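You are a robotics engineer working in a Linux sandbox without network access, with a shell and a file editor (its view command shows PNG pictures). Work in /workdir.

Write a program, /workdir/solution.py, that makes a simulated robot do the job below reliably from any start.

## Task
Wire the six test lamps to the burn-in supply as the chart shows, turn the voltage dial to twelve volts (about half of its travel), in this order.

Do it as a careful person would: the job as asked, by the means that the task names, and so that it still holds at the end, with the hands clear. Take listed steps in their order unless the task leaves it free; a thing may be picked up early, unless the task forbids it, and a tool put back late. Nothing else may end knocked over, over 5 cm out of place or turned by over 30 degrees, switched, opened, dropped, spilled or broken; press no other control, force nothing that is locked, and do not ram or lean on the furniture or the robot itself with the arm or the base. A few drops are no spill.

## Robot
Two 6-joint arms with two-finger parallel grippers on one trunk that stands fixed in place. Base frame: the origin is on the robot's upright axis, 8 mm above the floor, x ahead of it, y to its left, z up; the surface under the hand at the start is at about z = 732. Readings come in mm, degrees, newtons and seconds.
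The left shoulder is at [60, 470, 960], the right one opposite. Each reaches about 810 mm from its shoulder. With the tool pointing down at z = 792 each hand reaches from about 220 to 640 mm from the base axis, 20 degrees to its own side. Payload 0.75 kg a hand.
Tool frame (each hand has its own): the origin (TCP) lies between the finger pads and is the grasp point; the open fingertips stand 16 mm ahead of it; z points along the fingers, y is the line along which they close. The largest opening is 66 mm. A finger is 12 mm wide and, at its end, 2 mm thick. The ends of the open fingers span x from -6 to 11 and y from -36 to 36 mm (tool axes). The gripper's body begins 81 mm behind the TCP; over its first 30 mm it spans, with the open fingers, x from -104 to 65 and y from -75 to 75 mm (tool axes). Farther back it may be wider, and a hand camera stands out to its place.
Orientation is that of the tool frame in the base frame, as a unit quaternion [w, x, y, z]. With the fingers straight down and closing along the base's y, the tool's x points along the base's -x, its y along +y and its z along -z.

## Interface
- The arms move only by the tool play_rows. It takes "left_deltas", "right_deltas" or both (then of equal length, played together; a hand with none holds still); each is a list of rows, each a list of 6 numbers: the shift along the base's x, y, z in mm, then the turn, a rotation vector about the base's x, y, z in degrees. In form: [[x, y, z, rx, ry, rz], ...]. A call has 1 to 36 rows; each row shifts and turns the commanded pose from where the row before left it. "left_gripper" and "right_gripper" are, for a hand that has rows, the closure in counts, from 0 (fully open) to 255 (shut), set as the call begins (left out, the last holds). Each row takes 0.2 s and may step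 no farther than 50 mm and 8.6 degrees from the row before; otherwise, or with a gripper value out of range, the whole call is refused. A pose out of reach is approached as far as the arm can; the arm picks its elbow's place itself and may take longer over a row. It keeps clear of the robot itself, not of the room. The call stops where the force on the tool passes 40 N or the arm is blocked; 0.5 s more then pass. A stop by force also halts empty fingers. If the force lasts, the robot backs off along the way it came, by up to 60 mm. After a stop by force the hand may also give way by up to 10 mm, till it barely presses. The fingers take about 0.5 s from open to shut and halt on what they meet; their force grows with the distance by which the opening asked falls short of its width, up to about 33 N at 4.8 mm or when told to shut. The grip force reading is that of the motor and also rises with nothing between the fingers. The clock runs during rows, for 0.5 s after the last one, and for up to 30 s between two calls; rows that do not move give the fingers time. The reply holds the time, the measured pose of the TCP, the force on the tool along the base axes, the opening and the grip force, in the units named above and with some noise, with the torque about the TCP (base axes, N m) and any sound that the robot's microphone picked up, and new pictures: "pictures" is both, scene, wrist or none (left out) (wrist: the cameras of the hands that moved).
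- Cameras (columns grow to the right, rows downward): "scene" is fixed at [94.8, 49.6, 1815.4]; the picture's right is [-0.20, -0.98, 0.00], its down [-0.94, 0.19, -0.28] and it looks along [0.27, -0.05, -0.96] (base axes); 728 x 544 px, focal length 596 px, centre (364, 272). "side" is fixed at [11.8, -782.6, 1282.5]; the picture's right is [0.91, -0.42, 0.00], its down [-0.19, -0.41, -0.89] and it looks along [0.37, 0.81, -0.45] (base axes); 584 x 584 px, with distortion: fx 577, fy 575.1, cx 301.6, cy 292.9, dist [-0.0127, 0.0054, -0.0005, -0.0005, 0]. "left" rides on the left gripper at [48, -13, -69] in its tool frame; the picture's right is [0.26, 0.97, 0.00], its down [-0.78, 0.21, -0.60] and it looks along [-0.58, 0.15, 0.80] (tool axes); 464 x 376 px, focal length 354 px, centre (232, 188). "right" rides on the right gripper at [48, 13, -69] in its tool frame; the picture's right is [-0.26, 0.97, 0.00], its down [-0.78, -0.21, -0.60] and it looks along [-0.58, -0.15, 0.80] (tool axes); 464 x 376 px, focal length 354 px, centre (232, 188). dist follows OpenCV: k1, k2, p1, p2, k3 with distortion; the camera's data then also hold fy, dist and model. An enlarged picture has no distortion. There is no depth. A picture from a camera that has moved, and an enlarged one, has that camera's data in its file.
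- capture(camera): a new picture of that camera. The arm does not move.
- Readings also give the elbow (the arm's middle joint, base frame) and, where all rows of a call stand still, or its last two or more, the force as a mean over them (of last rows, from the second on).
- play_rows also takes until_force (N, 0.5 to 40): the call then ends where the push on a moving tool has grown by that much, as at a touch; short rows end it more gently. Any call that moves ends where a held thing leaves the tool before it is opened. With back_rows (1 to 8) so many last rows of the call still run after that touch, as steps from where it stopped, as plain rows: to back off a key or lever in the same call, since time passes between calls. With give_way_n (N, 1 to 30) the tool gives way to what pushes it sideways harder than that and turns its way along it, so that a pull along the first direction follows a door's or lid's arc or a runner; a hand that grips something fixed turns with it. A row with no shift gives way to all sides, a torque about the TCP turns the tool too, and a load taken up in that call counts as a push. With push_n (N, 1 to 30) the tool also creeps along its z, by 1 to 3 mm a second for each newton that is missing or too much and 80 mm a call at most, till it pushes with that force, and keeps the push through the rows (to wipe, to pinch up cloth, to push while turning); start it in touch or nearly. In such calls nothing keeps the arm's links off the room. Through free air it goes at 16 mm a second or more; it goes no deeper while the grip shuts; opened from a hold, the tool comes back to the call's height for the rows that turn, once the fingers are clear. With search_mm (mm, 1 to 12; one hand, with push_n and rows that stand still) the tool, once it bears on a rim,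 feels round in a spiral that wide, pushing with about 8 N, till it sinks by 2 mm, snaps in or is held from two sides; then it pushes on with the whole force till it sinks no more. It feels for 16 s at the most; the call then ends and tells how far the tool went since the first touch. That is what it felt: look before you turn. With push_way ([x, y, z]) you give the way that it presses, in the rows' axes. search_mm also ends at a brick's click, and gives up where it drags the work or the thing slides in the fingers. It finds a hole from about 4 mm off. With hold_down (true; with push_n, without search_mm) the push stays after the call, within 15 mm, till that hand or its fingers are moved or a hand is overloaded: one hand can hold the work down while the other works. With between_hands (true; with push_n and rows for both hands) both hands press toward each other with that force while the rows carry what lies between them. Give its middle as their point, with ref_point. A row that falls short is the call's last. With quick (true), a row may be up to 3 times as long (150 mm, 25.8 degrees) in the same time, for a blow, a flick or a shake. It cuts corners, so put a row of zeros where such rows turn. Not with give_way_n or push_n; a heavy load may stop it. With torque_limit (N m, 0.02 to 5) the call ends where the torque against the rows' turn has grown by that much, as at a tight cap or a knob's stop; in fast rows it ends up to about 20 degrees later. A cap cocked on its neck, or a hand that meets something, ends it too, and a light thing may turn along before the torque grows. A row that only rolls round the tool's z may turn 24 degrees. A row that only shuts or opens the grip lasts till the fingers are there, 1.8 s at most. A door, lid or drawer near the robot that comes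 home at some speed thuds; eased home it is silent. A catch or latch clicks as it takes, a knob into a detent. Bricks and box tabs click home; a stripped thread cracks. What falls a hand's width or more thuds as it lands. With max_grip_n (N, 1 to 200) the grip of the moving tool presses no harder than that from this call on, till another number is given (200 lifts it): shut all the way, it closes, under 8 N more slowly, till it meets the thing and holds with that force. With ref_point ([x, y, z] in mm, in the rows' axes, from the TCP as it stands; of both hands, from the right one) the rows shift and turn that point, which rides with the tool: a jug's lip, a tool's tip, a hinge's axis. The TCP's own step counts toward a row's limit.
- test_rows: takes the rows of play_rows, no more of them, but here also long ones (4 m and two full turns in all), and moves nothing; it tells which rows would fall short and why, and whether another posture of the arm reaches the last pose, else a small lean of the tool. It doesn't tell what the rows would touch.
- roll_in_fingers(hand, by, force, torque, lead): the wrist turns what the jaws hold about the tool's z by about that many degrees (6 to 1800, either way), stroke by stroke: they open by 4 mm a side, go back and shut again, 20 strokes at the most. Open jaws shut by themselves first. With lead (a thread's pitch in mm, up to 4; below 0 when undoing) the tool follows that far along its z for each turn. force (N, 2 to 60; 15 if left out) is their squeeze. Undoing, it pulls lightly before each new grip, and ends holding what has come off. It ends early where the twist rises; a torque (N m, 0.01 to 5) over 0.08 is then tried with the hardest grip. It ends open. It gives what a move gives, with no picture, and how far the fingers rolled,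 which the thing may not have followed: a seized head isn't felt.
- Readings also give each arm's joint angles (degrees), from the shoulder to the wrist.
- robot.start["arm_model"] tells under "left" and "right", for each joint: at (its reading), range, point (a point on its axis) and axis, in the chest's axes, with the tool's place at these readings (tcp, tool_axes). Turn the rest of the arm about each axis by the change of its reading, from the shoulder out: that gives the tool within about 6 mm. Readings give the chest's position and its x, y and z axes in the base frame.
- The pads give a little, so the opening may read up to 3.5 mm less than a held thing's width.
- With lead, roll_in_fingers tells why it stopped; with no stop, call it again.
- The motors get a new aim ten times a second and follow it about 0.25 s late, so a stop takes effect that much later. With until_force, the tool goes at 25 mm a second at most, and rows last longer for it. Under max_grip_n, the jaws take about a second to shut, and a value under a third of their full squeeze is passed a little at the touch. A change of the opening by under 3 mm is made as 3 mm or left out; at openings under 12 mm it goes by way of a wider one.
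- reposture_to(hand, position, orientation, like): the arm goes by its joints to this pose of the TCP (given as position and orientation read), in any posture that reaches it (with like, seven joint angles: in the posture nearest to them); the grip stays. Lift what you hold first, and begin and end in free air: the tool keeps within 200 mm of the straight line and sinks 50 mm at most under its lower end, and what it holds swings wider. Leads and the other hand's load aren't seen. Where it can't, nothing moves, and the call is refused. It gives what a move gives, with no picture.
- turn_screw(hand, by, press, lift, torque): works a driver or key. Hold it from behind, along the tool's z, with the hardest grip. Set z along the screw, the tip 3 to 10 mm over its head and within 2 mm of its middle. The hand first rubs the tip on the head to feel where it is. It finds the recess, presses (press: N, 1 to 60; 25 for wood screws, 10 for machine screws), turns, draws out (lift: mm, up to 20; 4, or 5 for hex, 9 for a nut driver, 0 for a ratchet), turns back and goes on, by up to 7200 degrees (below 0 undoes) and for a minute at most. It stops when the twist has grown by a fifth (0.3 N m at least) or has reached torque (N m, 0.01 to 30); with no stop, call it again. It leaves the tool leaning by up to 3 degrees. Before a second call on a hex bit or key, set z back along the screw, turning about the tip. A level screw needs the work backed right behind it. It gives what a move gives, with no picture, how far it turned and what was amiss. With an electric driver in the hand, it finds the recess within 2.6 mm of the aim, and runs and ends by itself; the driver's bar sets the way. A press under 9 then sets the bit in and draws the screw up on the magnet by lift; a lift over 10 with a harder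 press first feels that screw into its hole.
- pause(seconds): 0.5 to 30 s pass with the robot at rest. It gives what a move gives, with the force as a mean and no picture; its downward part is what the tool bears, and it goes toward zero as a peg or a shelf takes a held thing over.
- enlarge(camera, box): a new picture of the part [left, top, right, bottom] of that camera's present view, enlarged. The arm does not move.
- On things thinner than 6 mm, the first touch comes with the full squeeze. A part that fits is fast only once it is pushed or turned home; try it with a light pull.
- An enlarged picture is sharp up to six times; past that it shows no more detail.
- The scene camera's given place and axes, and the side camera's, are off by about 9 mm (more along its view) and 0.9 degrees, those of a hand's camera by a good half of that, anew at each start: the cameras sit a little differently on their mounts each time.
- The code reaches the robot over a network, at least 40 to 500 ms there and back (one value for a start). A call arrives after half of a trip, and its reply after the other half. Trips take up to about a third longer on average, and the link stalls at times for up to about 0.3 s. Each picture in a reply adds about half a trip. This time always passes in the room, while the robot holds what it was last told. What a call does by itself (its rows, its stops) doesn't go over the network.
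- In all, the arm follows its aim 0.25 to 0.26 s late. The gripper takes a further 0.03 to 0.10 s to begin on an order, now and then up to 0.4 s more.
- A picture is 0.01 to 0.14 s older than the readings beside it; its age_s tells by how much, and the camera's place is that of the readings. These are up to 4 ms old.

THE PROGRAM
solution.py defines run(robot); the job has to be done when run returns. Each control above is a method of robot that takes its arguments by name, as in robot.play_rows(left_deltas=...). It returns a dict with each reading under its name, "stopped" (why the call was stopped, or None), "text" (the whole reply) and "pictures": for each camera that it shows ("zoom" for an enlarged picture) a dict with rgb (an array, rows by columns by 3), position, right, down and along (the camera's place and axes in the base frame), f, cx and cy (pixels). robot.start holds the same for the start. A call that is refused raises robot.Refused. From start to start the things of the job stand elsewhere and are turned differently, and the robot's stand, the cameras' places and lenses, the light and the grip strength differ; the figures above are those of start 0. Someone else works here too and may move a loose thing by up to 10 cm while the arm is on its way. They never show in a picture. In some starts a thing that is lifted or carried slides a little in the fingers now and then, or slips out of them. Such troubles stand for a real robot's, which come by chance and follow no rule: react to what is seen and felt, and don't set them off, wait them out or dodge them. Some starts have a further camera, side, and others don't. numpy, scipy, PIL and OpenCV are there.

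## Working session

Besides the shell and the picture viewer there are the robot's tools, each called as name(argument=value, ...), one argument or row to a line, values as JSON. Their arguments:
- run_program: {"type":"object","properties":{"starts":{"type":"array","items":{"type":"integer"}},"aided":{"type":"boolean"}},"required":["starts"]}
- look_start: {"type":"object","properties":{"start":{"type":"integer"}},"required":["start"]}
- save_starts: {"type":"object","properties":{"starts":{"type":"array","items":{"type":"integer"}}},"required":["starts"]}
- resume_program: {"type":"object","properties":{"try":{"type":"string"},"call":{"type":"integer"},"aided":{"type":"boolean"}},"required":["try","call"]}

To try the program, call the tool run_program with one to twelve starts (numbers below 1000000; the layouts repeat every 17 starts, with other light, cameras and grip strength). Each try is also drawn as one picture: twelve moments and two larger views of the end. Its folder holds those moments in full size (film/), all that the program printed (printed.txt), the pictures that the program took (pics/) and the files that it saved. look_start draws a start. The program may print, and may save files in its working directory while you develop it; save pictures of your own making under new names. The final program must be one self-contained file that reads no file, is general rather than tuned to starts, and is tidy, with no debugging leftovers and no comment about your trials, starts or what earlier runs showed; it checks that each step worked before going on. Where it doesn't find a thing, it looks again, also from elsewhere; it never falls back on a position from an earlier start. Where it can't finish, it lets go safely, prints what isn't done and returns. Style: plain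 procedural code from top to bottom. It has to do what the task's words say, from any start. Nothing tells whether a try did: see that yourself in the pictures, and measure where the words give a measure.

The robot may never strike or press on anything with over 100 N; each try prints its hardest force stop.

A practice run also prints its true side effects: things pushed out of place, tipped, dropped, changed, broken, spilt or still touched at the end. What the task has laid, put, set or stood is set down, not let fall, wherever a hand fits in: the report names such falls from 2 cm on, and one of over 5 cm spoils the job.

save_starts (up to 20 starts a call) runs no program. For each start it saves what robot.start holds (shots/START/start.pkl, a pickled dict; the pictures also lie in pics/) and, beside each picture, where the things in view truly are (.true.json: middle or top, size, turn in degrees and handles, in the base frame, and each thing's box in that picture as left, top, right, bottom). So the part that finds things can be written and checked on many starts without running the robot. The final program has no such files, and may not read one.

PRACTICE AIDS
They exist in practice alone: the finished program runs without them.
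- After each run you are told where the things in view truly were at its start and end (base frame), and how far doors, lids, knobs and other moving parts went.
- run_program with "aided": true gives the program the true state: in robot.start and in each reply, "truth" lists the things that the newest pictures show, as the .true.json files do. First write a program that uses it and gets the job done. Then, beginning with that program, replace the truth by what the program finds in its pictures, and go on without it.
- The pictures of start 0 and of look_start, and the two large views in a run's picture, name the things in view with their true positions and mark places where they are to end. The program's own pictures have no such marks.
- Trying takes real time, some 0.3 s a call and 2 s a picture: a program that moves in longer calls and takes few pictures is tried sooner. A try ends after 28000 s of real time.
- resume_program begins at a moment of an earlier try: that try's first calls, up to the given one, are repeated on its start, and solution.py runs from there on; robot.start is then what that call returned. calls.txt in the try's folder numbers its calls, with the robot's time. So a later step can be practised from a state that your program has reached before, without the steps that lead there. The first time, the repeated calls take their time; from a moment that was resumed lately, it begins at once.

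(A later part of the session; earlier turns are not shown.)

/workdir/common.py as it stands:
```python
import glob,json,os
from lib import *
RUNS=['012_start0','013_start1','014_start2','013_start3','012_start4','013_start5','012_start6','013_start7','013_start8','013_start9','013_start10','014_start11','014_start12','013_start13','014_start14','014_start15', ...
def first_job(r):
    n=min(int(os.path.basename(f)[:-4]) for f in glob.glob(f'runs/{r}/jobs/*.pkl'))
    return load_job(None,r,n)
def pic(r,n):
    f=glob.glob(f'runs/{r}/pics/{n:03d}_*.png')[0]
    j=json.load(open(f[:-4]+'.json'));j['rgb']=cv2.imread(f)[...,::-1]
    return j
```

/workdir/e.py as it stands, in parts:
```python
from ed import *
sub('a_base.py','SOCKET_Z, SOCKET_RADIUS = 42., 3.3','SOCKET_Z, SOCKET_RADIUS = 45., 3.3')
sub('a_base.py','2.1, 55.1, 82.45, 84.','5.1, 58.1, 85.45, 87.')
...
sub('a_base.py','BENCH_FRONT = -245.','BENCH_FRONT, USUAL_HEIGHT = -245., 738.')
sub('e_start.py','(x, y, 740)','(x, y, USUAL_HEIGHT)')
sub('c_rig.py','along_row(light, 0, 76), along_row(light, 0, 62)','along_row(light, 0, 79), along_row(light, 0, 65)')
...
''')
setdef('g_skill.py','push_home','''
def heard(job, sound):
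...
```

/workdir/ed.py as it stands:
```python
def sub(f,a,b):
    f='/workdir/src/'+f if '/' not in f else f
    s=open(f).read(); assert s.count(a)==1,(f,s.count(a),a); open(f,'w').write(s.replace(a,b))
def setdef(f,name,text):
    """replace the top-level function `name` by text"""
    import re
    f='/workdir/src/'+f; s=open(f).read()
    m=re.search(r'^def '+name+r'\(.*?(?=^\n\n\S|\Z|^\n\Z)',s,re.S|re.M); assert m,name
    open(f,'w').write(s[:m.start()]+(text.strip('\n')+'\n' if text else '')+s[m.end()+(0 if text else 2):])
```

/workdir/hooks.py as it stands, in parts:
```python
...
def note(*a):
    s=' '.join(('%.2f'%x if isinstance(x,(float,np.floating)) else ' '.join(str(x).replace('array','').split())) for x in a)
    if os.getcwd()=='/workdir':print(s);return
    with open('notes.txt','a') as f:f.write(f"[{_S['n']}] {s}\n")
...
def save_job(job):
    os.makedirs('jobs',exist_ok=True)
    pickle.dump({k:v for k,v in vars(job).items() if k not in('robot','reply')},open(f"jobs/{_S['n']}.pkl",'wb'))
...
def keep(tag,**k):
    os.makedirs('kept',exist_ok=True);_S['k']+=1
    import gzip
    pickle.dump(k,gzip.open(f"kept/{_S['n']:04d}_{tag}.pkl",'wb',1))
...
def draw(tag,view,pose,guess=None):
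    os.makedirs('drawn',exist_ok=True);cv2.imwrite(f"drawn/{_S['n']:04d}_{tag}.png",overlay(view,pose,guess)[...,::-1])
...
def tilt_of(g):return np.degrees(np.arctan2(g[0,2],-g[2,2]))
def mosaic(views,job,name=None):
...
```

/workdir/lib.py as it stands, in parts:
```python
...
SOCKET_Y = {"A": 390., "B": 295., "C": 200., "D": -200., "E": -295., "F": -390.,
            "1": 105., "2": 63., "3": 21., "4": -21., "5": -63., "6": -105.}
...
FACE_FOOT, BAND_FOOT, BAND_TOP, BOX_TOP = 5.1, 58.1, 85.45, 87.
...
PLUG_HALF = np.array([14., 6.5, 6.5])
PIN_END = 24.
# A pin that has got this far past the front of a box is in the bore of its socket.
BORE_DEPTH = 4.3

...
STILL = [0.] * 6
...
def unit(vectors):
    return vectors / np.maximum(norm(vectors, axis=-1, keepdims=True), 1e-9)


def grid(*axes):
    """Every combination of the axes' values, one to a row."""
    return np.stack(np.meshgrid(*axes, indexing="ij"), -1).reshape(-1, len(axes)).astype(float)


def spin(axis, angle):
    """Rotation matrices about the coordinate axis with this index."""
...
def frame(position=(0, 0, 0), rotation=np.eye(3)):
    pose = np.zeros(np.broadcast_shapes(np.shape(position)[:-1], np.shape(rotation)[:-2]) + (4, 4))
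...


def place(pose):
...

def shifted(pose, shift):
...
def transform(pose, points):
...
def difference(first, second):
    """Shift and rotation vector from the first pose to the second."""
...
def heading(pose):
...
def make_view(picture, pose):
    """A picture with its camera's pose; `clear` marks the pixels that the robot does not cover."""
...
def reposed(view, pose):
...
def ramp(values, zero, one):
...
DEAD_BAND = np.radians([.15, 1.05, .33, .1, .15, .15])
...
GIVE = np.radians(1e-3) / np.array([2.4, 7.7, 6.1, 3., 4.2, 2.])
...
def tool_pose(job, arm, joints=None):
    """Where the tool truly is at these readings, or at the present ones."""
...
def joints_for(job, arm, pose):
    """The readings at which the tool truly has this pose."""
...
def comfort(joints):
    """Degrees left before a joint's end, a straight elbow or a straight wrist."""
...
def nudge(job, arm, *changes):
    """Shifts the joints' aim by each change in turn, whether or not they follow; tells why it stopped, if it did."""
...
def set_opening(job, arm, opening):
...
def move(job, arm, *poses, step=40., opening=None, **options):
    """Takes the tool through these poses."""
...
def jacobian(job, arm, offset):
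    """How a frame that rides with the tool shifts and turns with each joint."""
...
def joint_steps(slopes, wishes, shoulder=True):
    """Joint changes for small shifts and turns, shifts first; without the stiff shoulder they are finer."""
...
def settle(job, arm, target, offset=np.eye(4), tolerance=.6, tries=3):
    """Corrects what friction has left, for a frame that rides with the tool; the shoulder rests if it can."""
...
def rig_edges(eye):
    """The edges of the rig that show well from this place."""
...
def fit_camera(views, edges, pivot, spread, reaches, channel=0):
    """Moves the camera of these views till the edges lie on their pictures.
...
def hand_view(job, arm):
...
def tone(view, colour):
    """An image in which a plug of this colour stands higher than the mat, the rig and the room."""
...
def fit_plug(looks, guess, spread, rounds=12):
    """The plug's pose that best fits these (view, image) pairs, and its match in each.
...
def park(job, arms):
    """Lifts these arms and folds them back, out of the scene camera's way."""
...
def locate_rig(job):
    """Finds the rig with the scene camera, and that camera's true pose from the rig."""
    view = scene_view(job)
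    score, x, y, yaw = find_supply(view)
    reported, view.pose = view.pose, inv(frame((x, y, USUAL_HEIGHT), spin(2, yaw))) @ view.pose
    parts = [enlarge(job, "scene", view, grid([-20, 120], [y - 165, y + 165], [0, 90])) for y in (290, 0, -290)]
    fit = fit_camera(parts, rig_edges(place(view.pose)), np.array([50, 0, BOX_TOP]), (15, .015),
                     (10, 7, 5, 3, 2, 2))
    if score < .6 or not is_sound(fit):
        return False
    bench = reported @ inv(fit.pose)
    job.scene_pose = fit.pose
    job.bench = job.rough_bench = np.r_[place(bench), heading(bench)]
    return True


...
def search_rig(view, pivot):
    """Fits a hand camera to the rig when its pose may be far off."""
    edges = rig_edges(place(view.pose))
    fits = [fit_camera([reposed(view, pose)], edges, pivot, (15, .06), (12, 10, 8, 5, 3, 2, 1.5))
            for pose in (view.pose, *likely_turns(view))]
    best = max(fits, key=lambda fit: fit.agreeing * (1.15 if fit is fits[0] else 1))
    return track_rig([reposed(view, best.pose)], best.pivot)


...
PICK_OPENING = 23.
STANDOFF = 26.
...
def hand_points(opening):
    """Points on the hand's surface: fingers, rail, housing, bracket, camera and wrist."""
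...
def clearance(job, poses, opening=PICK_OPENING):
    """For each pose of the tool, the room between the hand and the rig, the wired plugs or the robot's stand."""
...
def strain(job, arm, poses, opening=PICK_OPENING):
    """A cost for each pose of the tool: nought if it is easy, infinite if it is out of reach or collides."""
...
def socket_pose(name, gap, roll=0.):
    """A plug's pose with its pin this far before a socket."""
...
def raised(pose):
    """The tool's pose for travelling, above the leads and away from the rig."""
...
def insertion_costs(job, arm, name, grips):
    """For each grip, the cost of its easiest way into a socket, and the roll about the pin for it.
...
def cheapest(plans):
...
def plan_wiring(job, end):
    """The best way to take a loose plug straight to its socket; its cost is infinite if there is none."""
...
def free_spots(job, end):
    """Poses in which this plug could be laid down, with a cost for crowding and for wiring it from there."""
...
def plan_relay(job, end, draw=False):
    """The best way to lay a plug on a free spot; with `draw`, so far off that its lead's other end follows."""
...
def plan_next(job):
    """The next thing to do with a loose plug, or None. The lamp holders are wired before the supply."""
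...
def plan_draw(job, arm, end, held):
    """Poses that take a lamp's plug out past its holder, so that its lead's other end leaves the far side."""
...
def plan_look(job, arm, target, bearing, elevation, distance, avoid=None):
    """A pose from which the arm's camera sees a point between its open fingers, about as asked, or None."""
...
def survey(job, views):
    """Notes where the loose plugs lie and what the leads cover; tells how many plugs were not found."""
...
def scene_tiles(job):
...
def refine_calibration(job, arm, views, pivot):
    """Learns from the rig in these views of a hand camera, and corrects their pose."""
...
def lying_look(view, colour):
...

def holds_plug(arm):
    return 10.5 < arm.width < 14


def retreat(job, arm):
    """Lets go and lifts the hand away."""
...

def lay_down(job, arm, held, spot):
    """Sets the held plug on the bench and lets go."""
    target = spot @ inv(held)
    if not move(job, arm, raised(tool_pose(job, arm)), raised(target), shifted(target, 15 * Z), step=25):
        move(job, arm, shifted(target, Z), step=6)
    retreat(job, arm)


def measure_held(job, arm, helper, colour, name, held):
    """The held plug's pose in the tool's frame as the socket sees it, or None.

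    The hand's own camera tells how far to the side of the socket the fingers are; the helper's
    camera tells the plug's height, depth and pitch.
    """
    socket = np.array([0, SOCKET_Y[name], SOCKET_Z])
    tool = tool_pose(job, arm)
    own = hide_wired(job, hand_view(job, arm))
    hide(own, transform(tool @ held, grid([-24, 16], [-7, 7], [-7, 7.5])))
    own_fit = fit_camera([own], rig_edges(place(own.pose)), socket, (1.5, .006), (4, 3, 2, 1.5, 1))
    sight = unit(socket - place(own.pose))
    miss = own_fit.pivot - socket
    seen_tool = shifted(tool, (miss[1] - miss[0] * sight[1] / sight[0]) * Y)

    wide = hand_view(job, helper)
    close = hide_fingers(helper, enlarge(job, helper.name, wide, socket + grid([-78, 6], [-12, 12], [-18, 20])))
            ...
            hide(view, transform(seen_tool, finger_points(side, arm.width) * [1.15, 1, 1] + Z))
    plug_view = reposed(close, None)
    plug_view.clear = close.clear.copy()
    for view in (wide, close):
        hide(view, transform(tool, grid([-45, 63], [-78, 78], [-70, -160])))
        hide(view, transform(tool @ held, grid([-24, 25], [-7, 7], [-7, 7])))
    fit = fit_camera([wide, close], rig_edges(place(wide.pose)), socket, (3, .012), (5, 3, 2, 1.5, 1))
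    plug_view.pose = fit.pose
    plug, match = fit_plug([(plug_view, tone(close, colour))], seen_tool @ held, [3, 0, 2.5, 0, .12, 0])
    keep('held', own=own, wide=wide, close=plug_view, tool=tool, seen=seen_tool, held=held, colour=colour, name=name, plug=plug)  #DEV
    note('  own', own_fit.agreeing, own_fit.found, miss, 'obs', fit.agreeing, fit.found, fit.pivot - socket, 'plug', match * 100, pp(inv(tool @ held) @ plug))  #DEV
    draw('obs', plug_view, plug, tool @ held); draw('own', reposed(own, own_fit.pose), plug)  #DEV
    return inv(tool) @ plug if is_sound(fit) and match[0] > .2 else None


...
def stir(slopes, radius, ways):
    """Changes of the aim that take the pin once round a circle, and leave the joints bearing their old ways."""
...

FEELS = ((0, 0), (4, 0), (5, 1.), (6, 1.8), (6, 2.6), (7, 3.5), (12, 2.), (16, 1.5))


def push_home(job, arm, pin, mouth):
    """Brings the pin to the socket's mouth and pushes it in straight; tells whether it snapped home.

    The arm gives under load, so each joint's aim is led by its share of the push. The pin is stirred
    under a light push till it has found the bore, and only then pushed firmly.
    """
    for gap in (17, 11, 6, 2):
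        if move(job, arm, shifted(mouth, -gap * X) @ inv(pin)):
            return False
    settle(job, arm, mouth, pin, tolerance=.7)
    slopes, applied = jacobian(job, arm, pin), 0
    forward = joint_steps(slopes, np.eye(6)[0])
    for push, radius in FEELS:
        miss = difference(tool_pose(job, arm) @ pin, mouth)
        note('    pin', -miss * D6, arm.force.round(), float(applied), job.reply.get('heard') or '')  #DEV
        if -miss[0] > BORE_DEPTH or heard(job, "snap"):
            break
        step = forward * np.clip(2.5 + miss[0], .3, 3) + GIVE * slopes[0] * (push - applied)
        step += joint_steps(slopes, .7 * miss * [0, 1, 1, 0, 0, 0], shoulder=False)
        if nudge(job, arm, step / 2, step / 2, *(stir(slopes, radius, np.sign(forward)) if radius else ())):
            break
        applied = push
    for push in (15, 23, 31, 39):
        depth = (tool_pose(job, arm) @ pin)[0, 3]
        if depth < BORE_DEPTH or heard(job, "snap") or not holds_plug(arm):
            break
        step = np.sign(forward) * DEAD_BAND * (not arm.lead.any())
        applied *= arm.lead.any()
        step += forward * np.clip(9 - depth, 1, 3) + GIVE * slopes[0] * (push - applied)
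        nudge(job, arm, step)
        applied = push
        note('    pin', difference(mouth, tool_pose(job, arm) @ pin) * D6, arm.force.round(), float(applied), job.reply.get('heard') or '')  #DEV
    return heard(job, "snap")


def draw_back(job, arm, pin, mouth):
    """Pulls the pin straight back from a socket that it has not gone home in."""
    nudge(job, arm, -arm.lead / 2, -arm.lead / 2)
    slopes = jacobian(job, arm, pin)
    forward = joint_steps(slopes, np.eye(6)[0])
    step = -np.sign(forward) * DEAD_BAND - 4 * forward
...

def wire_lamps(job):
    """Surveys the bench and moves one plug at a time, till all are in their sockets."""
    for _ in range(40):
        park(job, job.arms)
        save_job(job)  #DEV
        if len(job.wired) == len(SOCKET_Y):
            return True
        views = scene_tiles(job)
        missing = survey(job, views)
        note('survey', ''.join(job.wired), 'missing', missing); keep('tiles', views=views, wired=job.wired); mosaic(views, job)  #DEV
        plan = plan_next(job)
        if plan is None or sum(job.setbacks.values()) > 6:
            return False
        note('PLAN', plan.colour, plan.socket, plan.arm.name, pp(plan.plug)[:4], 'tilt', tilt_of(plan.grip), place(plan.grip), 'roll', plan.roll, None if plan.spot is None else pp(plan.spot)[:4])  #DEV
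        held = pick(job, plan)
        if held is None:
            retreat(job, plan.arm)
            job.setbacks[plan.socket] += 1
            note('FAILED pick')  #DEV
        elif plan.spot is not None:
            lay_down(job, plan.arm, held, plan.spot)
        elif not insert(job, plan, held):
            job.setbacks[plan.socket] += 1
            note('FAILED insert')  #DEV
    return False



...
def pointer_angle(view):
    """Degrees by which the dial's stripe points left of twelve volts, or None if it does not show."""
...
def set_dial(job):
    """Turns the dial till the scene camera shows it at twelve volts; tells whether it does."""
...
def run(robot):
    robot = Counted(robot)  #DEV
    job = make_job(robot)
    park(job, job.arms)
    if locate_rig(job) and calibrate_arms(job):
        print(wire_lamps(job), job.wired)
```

View /workdir/v/d.png

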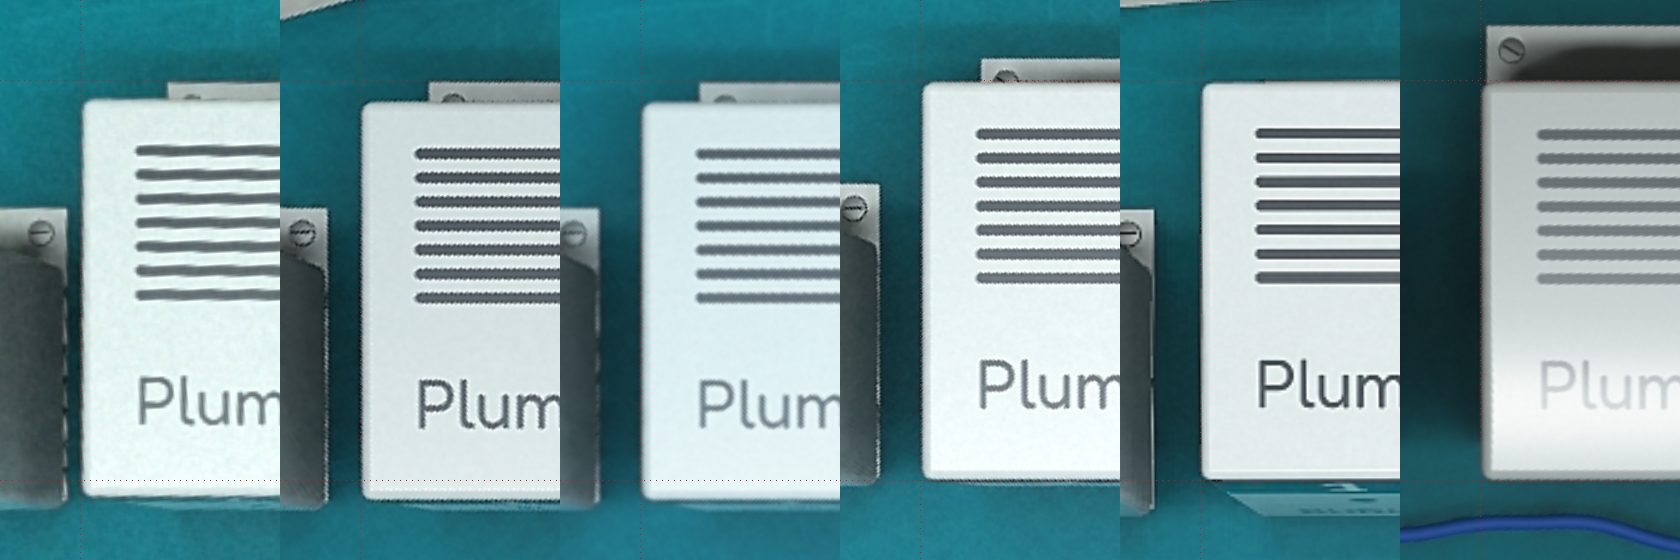

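```bash
cd /workdir && python - <<'E'
from ed import *
sub('e_start.py','''    fit = fit_camera(parts, rig_edges(place(view.pose)), np.array([50, 0, BOX_TOP]), (15, .015),
                     (10, 7, 5, 3, 2, 2))
''','''    edges = rig_edges(place(view.pose))
    rough = fit_camera(parts, edges, np.array([50, 0, BOX_TOP]), (15, .015), (10, 7, 5, 3))
    fit = max((fit_camera([reposed(part, shifted(rough.pose, shift * X)) for part in parts], edges, rough.pivot,
                          (15, .01), (2, 2, 2)) for shift in (-4, 0, 4)), key=lambda fit: fit.agreeing)
    note('scene', score, fit.agreeing, fit.found, fit.pivot - rough.pivot)  #DEV
''')
setdef('g_skill.py','holds_plug','''
def holds_plug(arm):
    return 10.5 < arm.width < 15
''')
setdef('g_skill.py','pick','''
def upright(plug):
    """The plug's pose without its roll, which the fingers will undo, and without a slight pitch."""
    pitch = np.arcsin(-plug[2, 0])
    return frame(place(plug), spin(2, heading(plug)) @ spin(1, pitch * (abs(pitch) > .09)))


def look_at(job, arm, end):
    """Looks at a loose plug from the side and corrects its pose; gives the look, or None if it is not there."""
    yaw = np.degrees(heading(end.plug))
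    bearing = min((-40, 0, 40), key=lambda way: abs(np.cos(np.radians(way - yaw))) + abs(way + 5 * arm.side) / 300)
    lookout = plan_look(job, arm, place(end.plug), bearing, 50, 165)
    if lookout is None or move(job, arm, shifted(lookout, 50 * Z), lookout, opening=66):
        return None
    view = hand_view(job, arm)
    refine_calibration(job, arm, [view], place(end.plug))
    look = lying_look(view, end.colour)
    sight = place(job.scene_pose) - place(end.plug)
    fits = []
    for rise in (0, 6, 16, 28):
        guess = shifted(end.plug, sight * rise / sight[2])
        plug, match = fit_plug([look], guess, [3, 1.5, 4, .2, .25, .1] if rise else [3, 2.5, 0, 0, 0, .1])
        strayed = norm(np.cross(place(plug) - place(guess), unit(sight)))
        fits.append((match[0] - .015 * max(strayed - 3, 0) - .07 * (rise > 0), plug))
    score, plug = max(fits, key=lambda fit: fit[0])
    note('  side', np.array([fit[0] for fit in fits]) * 100, pp(inv(end.plug) @ plug)); draw('side', view, plug, end.plug)  #DEV
    keep('side', view=view, end=end, eye=place(job.scene_pose))  #DEV
    if score < .3:
        return None
    end.plug = upright(plug)
    return look


def pick(job, plan, look):
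    """Looks at the plug from above, grips it and lifts it; gives its pose in the tool's frame, or None."""
    arm, end = plan.arm, plan.end
    grasp = frame(rotation=spin(0, np.radians(plan.roll))) @ plan.grip
    above = end.plug @ grasp @ frame(-34 * Z)
    if move(job, arm, raised(above), above, opening=PICK_OPENING + 6):
        return None
    looks = [look, lying_look(hand_view(job, arm), end.colour)]
    keep('pick', looks=[v for v, _ in looks], plug=end.plug, colour=end.colour)  #DEV
    plug, match = fit_plug(looks, end.plug, [3, 3, 3, .15, .12, .1])
    note('  both', match * 100, pp(inv(end.plug) @ plug), plug[2, 3]); draw('pre', looks[1][0], plug, end.plug)  #DEV
    if match.min() < .25:
        return None

    plug = upright(plug)
    target = plug @ grasp
    lowest = transform(target, grid([-5.1, 5.1], [-PICK_OPENING / 2 - 1, PICK_OPENING / 2 + 1], [0]))[:, 2].min()
    target = shifted(target, max(0, min(plug[2, 3] - PLUG_HALF[2], 2) - 1 - lowest) * Z)
    if move(job, arm, target @ frame(-17 * Z), opening=PICK_OPENING) or move(job, arm, target @ frame(-6 * Z), step=6):
        return None
    move(job, arm, target)
    settle(job, arm, target, tolerance=1.3, tries=1)
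    settle(job, arm, target, tolerance=3, tries=1)
    note('  at', difference(target, tool_pose(job, arm)) * D6, arm.width)  #DEV
    set_opening(job, arm, 0)
    held = inv(tool_pose(job, arm)) @ plug
    pitch = np.arctan2(-held[2, 0], held[0, 0])
    clear = shifted(tool_pose(job, arm), 22 * Z - 14 * plug[:3, 0] * ramp(plug[0, 0], .2, .6))
    note('  width', arm.width)  #DEV
    least = 10.5 if plan.spot is None else 3
    if not least < arm.width < 15 or move(job, arm, clear, raised(clear), step=20) or arm.width < least:
        return None
    return frame(place(held) * [1, 0, 1], spin(1, pitch))
''')
setdef('g_skill.py','lay_down','''
def lay_down(job, arm, held, spot):
    """Sets the held plug on the bench and lets go."""
    target = spot @ inv(held)
    if not move(job, arm, raised(tool_pose(job, arm)), raised(target), shifted(target, 20 * Z), step=25):
        move(job, arm, shifted(target, Z), step=6)
    retreat(job, arm)


def put_back(job, arm, end, held):
    """Lays a plug that could not be wired on a free spot, to be taken afresh."""
    spots, costs = free_spots(job, end)
    costs += strain(job, arm, spots @ inv(held)) + .1 * np.abs(spots[:, 1, 3] - tool_pose(job, arm)[1, 3])
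    if arm.width > 3 and np.isfinite(costs.min()):
        lay_down(job, arm, held, spots[costs.argmin()])
    else:
        retreat(job, arm)
''')
sub('g_skill.py','''    tool = tool_pose(job, arm)
    own = hide_wired''','''    tool, held = tool_pose(job, arm), frame(place(held) * [1, 0, 1], held[:3, :3])
    own = hide_wired''')
sub('g_skill.py','''    plug, match = fit_plug([(plug_view, tone(close, colour))], seen_tool @ held, [3, 0, 2.5, 0, .12, 0])
''','''    look, fits = (plug_view, tone(close, colour)), []
    for slide, pitch in grid([0, 9, -9, 18], [0, -.3, .3]):
        fits.append(fit_plug([look], seen_tool @ held @ frame(slide * X, spin(1, pitch)), [3, 0, 2.5, 0, .12, 0]))
        if fits[-1][1][0] > .72:
            break
    plug, match = max(fits, key=lambda fit: fit[1][0])
''')
setdef('g_skill.py','heard','')
sub('g_skill.py','FEELS = ((0, 0), (4, 0), (5, 1.), (6, 1.8), (6, 2.6), (7, 3.5), (12, 2.), (16, 1.5))','''# The pushes (N) and radii (mm) with which a pin that does not enter is stirred, one after the other.
STIRS = ((7, .7), (9, 1.2), (10, 2.), (10, 3.), (15, 1.), (21, 1.))''')
setdef('g_skill.py','push_home','''
def push_home(job, arm, pin, mouth):
    """Brings the pin to the socket's mouth and pushes it in straight; tells whether it snapped home.

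    The arm gives under load, so each joint's aim is led by its share of the push, and what the pin
    strays sideways is taken back. The push stays light till the pin has found the bore.
    """
    for gap in (19, 13, 8, 4, 1):
        if move(job, arm, shifted(mouth, -gap * X) @ inv(pin)):
            return False
    slopes = jacobian(job, arm, pin)
    forward = joint_steps(slopes, np.eye(6)[0])
    stirs, aim, snaps = list(STIRS), mouth, job.sounds.count("snap")
    advance, push, limit, stopped = 2.5, 0., 6., None
    for _ in range(30):
        now = tool_pose(job, arm) @ pin
        note('    pin', difference(mouth, now) * D6, arm.force.round(), float(push), job.reply.get('heard') or '')  #DEV
        if job.sounds.count("snap") > snaps or not holds_plug(arm) or now[0, 3] > 15:
            break
        if now[0, 3] > BORE_DEPTH and aim is mouth:
            aim, limit, stirs = frame((place(now) + place(mouth)) / 2, mouth[:3, :3]), 40., []
        radius = 0
        if advance < .6 and push > limit - 1:
            if not stirs:
                break
            limit, radius = stirs.pop(0)
            radius = min(radius, 1.2) if now[0, 3] > 2.7 else radius
            note('    stir', radius)  #DEV
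        more = min(7 if stopped else 1.8 * (2.5 - advance), limit - push)
        step = np.linalg.solve(slopes, np.r_[advance, .7 * difference(now, aim)[1:]]) + GIVE * slopes[0] * more
        if stopped:
            stopped = nudge(job, arm, step + np.sign(forward) * DEAD_BAND + 1.5 * forward + GIVE * slopes[0] * push)
        elif radius:
            stopped = nudge(job, arm, step, *stir(slopes, radius, np.sign(forward)), STILL)
        else:
            stopped = nudge(job, arm, step / 2, step / 2, STILL)
        advance = np.clip((tool_pose(job, arm) @ pin)[0, 3] - now[0, 3], -1, 2.5)
        push += more
    return job.sounds.count("snap") > snaps
''')
setdef('g_skill.py','insert','''
def insert(job, arm, end, held):
    """Takes the held plug to its socket and seats it, with the other hand's camera watching."""
    name = end.socket
    helper = next(other for other in job.arms if other is not arm)
    way = plan_draw(job, arm, end, held)
    for attempt in range(4):
        cost, roll = insertion_costs(job, arm, name, inv(held))
        waiting = shifted(socket_pose(name, STANDOFF, roll) @ inv(held), 3.5 * arm.side * Y)
        hand = transform(np.array([waiting, shifted(waiting, 36 * X)]), hand_points(PICK_OPENING)).reshape(-1, 3)
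        lookout = plan_look(job, helper, place(socket_pose(name, 0)), 62 * arm.side, 24, 180, hand)
        note('  insert', cost, roll, np.degrees(joints_for(job, arm, waiting)[2]), None if lookout is None else place(lookout), len(way))  #DEV
        way = [waiting] if attempt else [*way, raised(waiting), waiting]
        if lookout is None or move(job, arm, *way, step=25) or not holds_plug(arm):
            break
        if move(job, helper, lookout, opening=66):
            break
        measured = measure_held(job, arm, helper, end.colour, name, held)
        if measured is None:
            break
        held, pin = measured, measured @ frame(PIN_END * X)
        seated = socket_pose(name, -10, roll) @ inv(held)
        if clearance(job, seated, 13) < 0 or comfort(joints_for(job, arm, seated)) < -5:
            note('  no room', clearance(job, seated, 13), comfort(joints_for(job, arm, seated)))  #DEV
            break
        mouth = socket_pose(name, 0, roll) @ frame(PIN_END * X)
        if push_home(job, arm, pin, mouth):
            retreat(job, arm)
            job.wired[name] = end.colour
            return True
        draw_back(job, arm, pin, mouth)
    note('  gave up', arm.width)  #DEV
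    park(job, [helper])
    put_back(job, arm, end, held)
    return False


def move_next_plug(job):
    """Wires one loose plug or lays it in a better place; tells whether there was anything to try."""
    plan = plan_next(job)
    if plan is None:
        return False
    end, expected = plan.end, plan.end.plug
    note('PLAN', end.colour, end.socket, plan.arm.name, pp(end.plug)[:4], 'tilt', tilt_of(plan.grip), place(plan.grip), 'roll', plan.roll, None if plan.spot is None else pp(plan.spot)[:4])  #DEV
    look = look_at(job, plan.arm, end)
    if look and np.abs(difference(expected, end.plug) * [1, 1, 1, 30, 30, 30]).max() > 4:
        watcher = plan.arm
        plan = cheapest([plan_relay(job, end)] + [plan_wiring(job, end)] * (plan.spot is None))
        note('  replan', plan.cost, plan.arm.name, 'tilt', tilt_of(plan.grip), place(plan.grip), 'roll', plan.roll, None if plan.spot is None else pp(plan.spot)[:4])  #DEV
        if plan.arm is not watcher:
            park(job, [watcher])
    held = pick(job, plan, look) if look and np.isfinite(plan.cost) else None
    if held is None:
        note('FAILED pick')  #DEV
        retreat(job, plan.arm)
    elif plan.spot is not None:
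        lay_down(job, plan.arm, held, plan.spot)
    elif insert(job, plan.arm, end, held):
        return True
    else: note('FAILED insert')  #DEV
    job.setbacks[end.socket] += 1
    return True
''')
setdef('g_skill.py','wire_lamps','''
def wire_lamps(job):
    """Surveys the bench and moves one plug at a time, till all are in their sockets."""
    while sum(job.setbacks.values()) < 9:
        park(job, job.arms)
        save_job(job)  #DEV
        views = scene_tiles(job)
        missing = survey(job, views)
        note('survey', ''.join(job.wired), 'missing', missing, job.sounds.replace('snap', '')); keep('tiles', views=views, wired=job.wired); mosaic(views, job)  #DEV
        if len(job.wired) == len(SOCKET_Y):
            return True
        if not move_next_plug(job):
            break
    return False
''')
sub('z_run.py','print(wire_lamps(job), job.wired)',"print(wire_lamps(job) and set_dial(job), ''.join(job.wired), sum(job.setbacks.values()), job.sounds.replace('snap', ''))")
sub('a_base.py','BORE_DEPTH = 4.3','BORE_DEPTH = 4.')
E
python build.py empty.py; python -m pyflakes solution.py 2>/dev/null | grep -v "may be undefined" | head; python - <<'E'
from common import *
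import lib
for r in RUNS:
    job=first_job(r);old=job.scene_pose;job.scene_pose=None
    seq=[pic(r,n) for n in (2,3,4,5)]
    job.robot=SimpleNamespace(capture=lambda **k:dict(pictures=dict(scene=seq.pop(0))),enlarge=lambda **k:dict(pictures=dict(zoom=seq.pop(0))))
    locate_rig(job);pointer_angle(make_view(pic(r,4),job.scene_pose))
E
```

```text
scene 1.11 856 856 [-0.1 -0. 0.1]
dial [ 0.7 0.4 59. ] 114.51
scene 1.08 345 347 [ 0.2 1.1 -1. ]
dial [ 0.7 2.1 60.5] 125.19
scene 1.02 236 240 [ -0.9 1.8 -10.2]
dial [ 1.2 0.5 60.5] 88.17
scene 1.06 761 763 [-3. 0.5 -1.6]
dial [ 1.4 1.6 60. ] 105.65
scene 1.02 304 305 [ 0. 0.1 -0.8]
dial [ 0.1 0.6 60.5] 74.14
scene 1.10 1001 1002 [-0. -0. 0.1]
dial [ 1.1 1.3 60. ] 111.22
scene 0.94 267 267 [4. 0. 0.3]
dial [ 1. 1.3 61. ] 66.35
scene 1.12 863 873 [ 0.2 0.2 -0.4]
dial [ 0.7 0. 60. ] 125.96
scene 1.14 394 403 [ 2.7 2.1 -20.9]
dial [ 3.2 1.9 60. ] 85.62
scene 0.97 281 281 [ 3.9 -0.1 -0.8]
dial [ 0.8 0.9 60. ] 71.10
scene 0.99 298 298 [ 1.5 0.3 -6.4]
dial [ 1. 1.9 59.5] 85.17
scene 1.11 866 866 [-0.1 0. 0.1]
dial [ 1.3 0.6 61. ] 118.64
scene 1.11 1051 1052 [-0. 0. -0.]
dial [ 0.7 0.7 59.5] 113.39
scene 1.13 887 889 [-4. -0.2 -0.8]
dial [ 1.4 1.4 60. ] 110.49
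scene 0.91 303 303 [ 1.7 -0.2 -3.8]
dial [ 1.6 2.1 61. ] 80.35
scene 0.92 289 294 [ 3.6 -0.1 -2.3]
dial [ 0.6 0.9 60. ] 77.94
scene 1.10 1041 1059 [-0. 0. -0.1]
dial [ 0.9 0.5 60.5] 110.93
```

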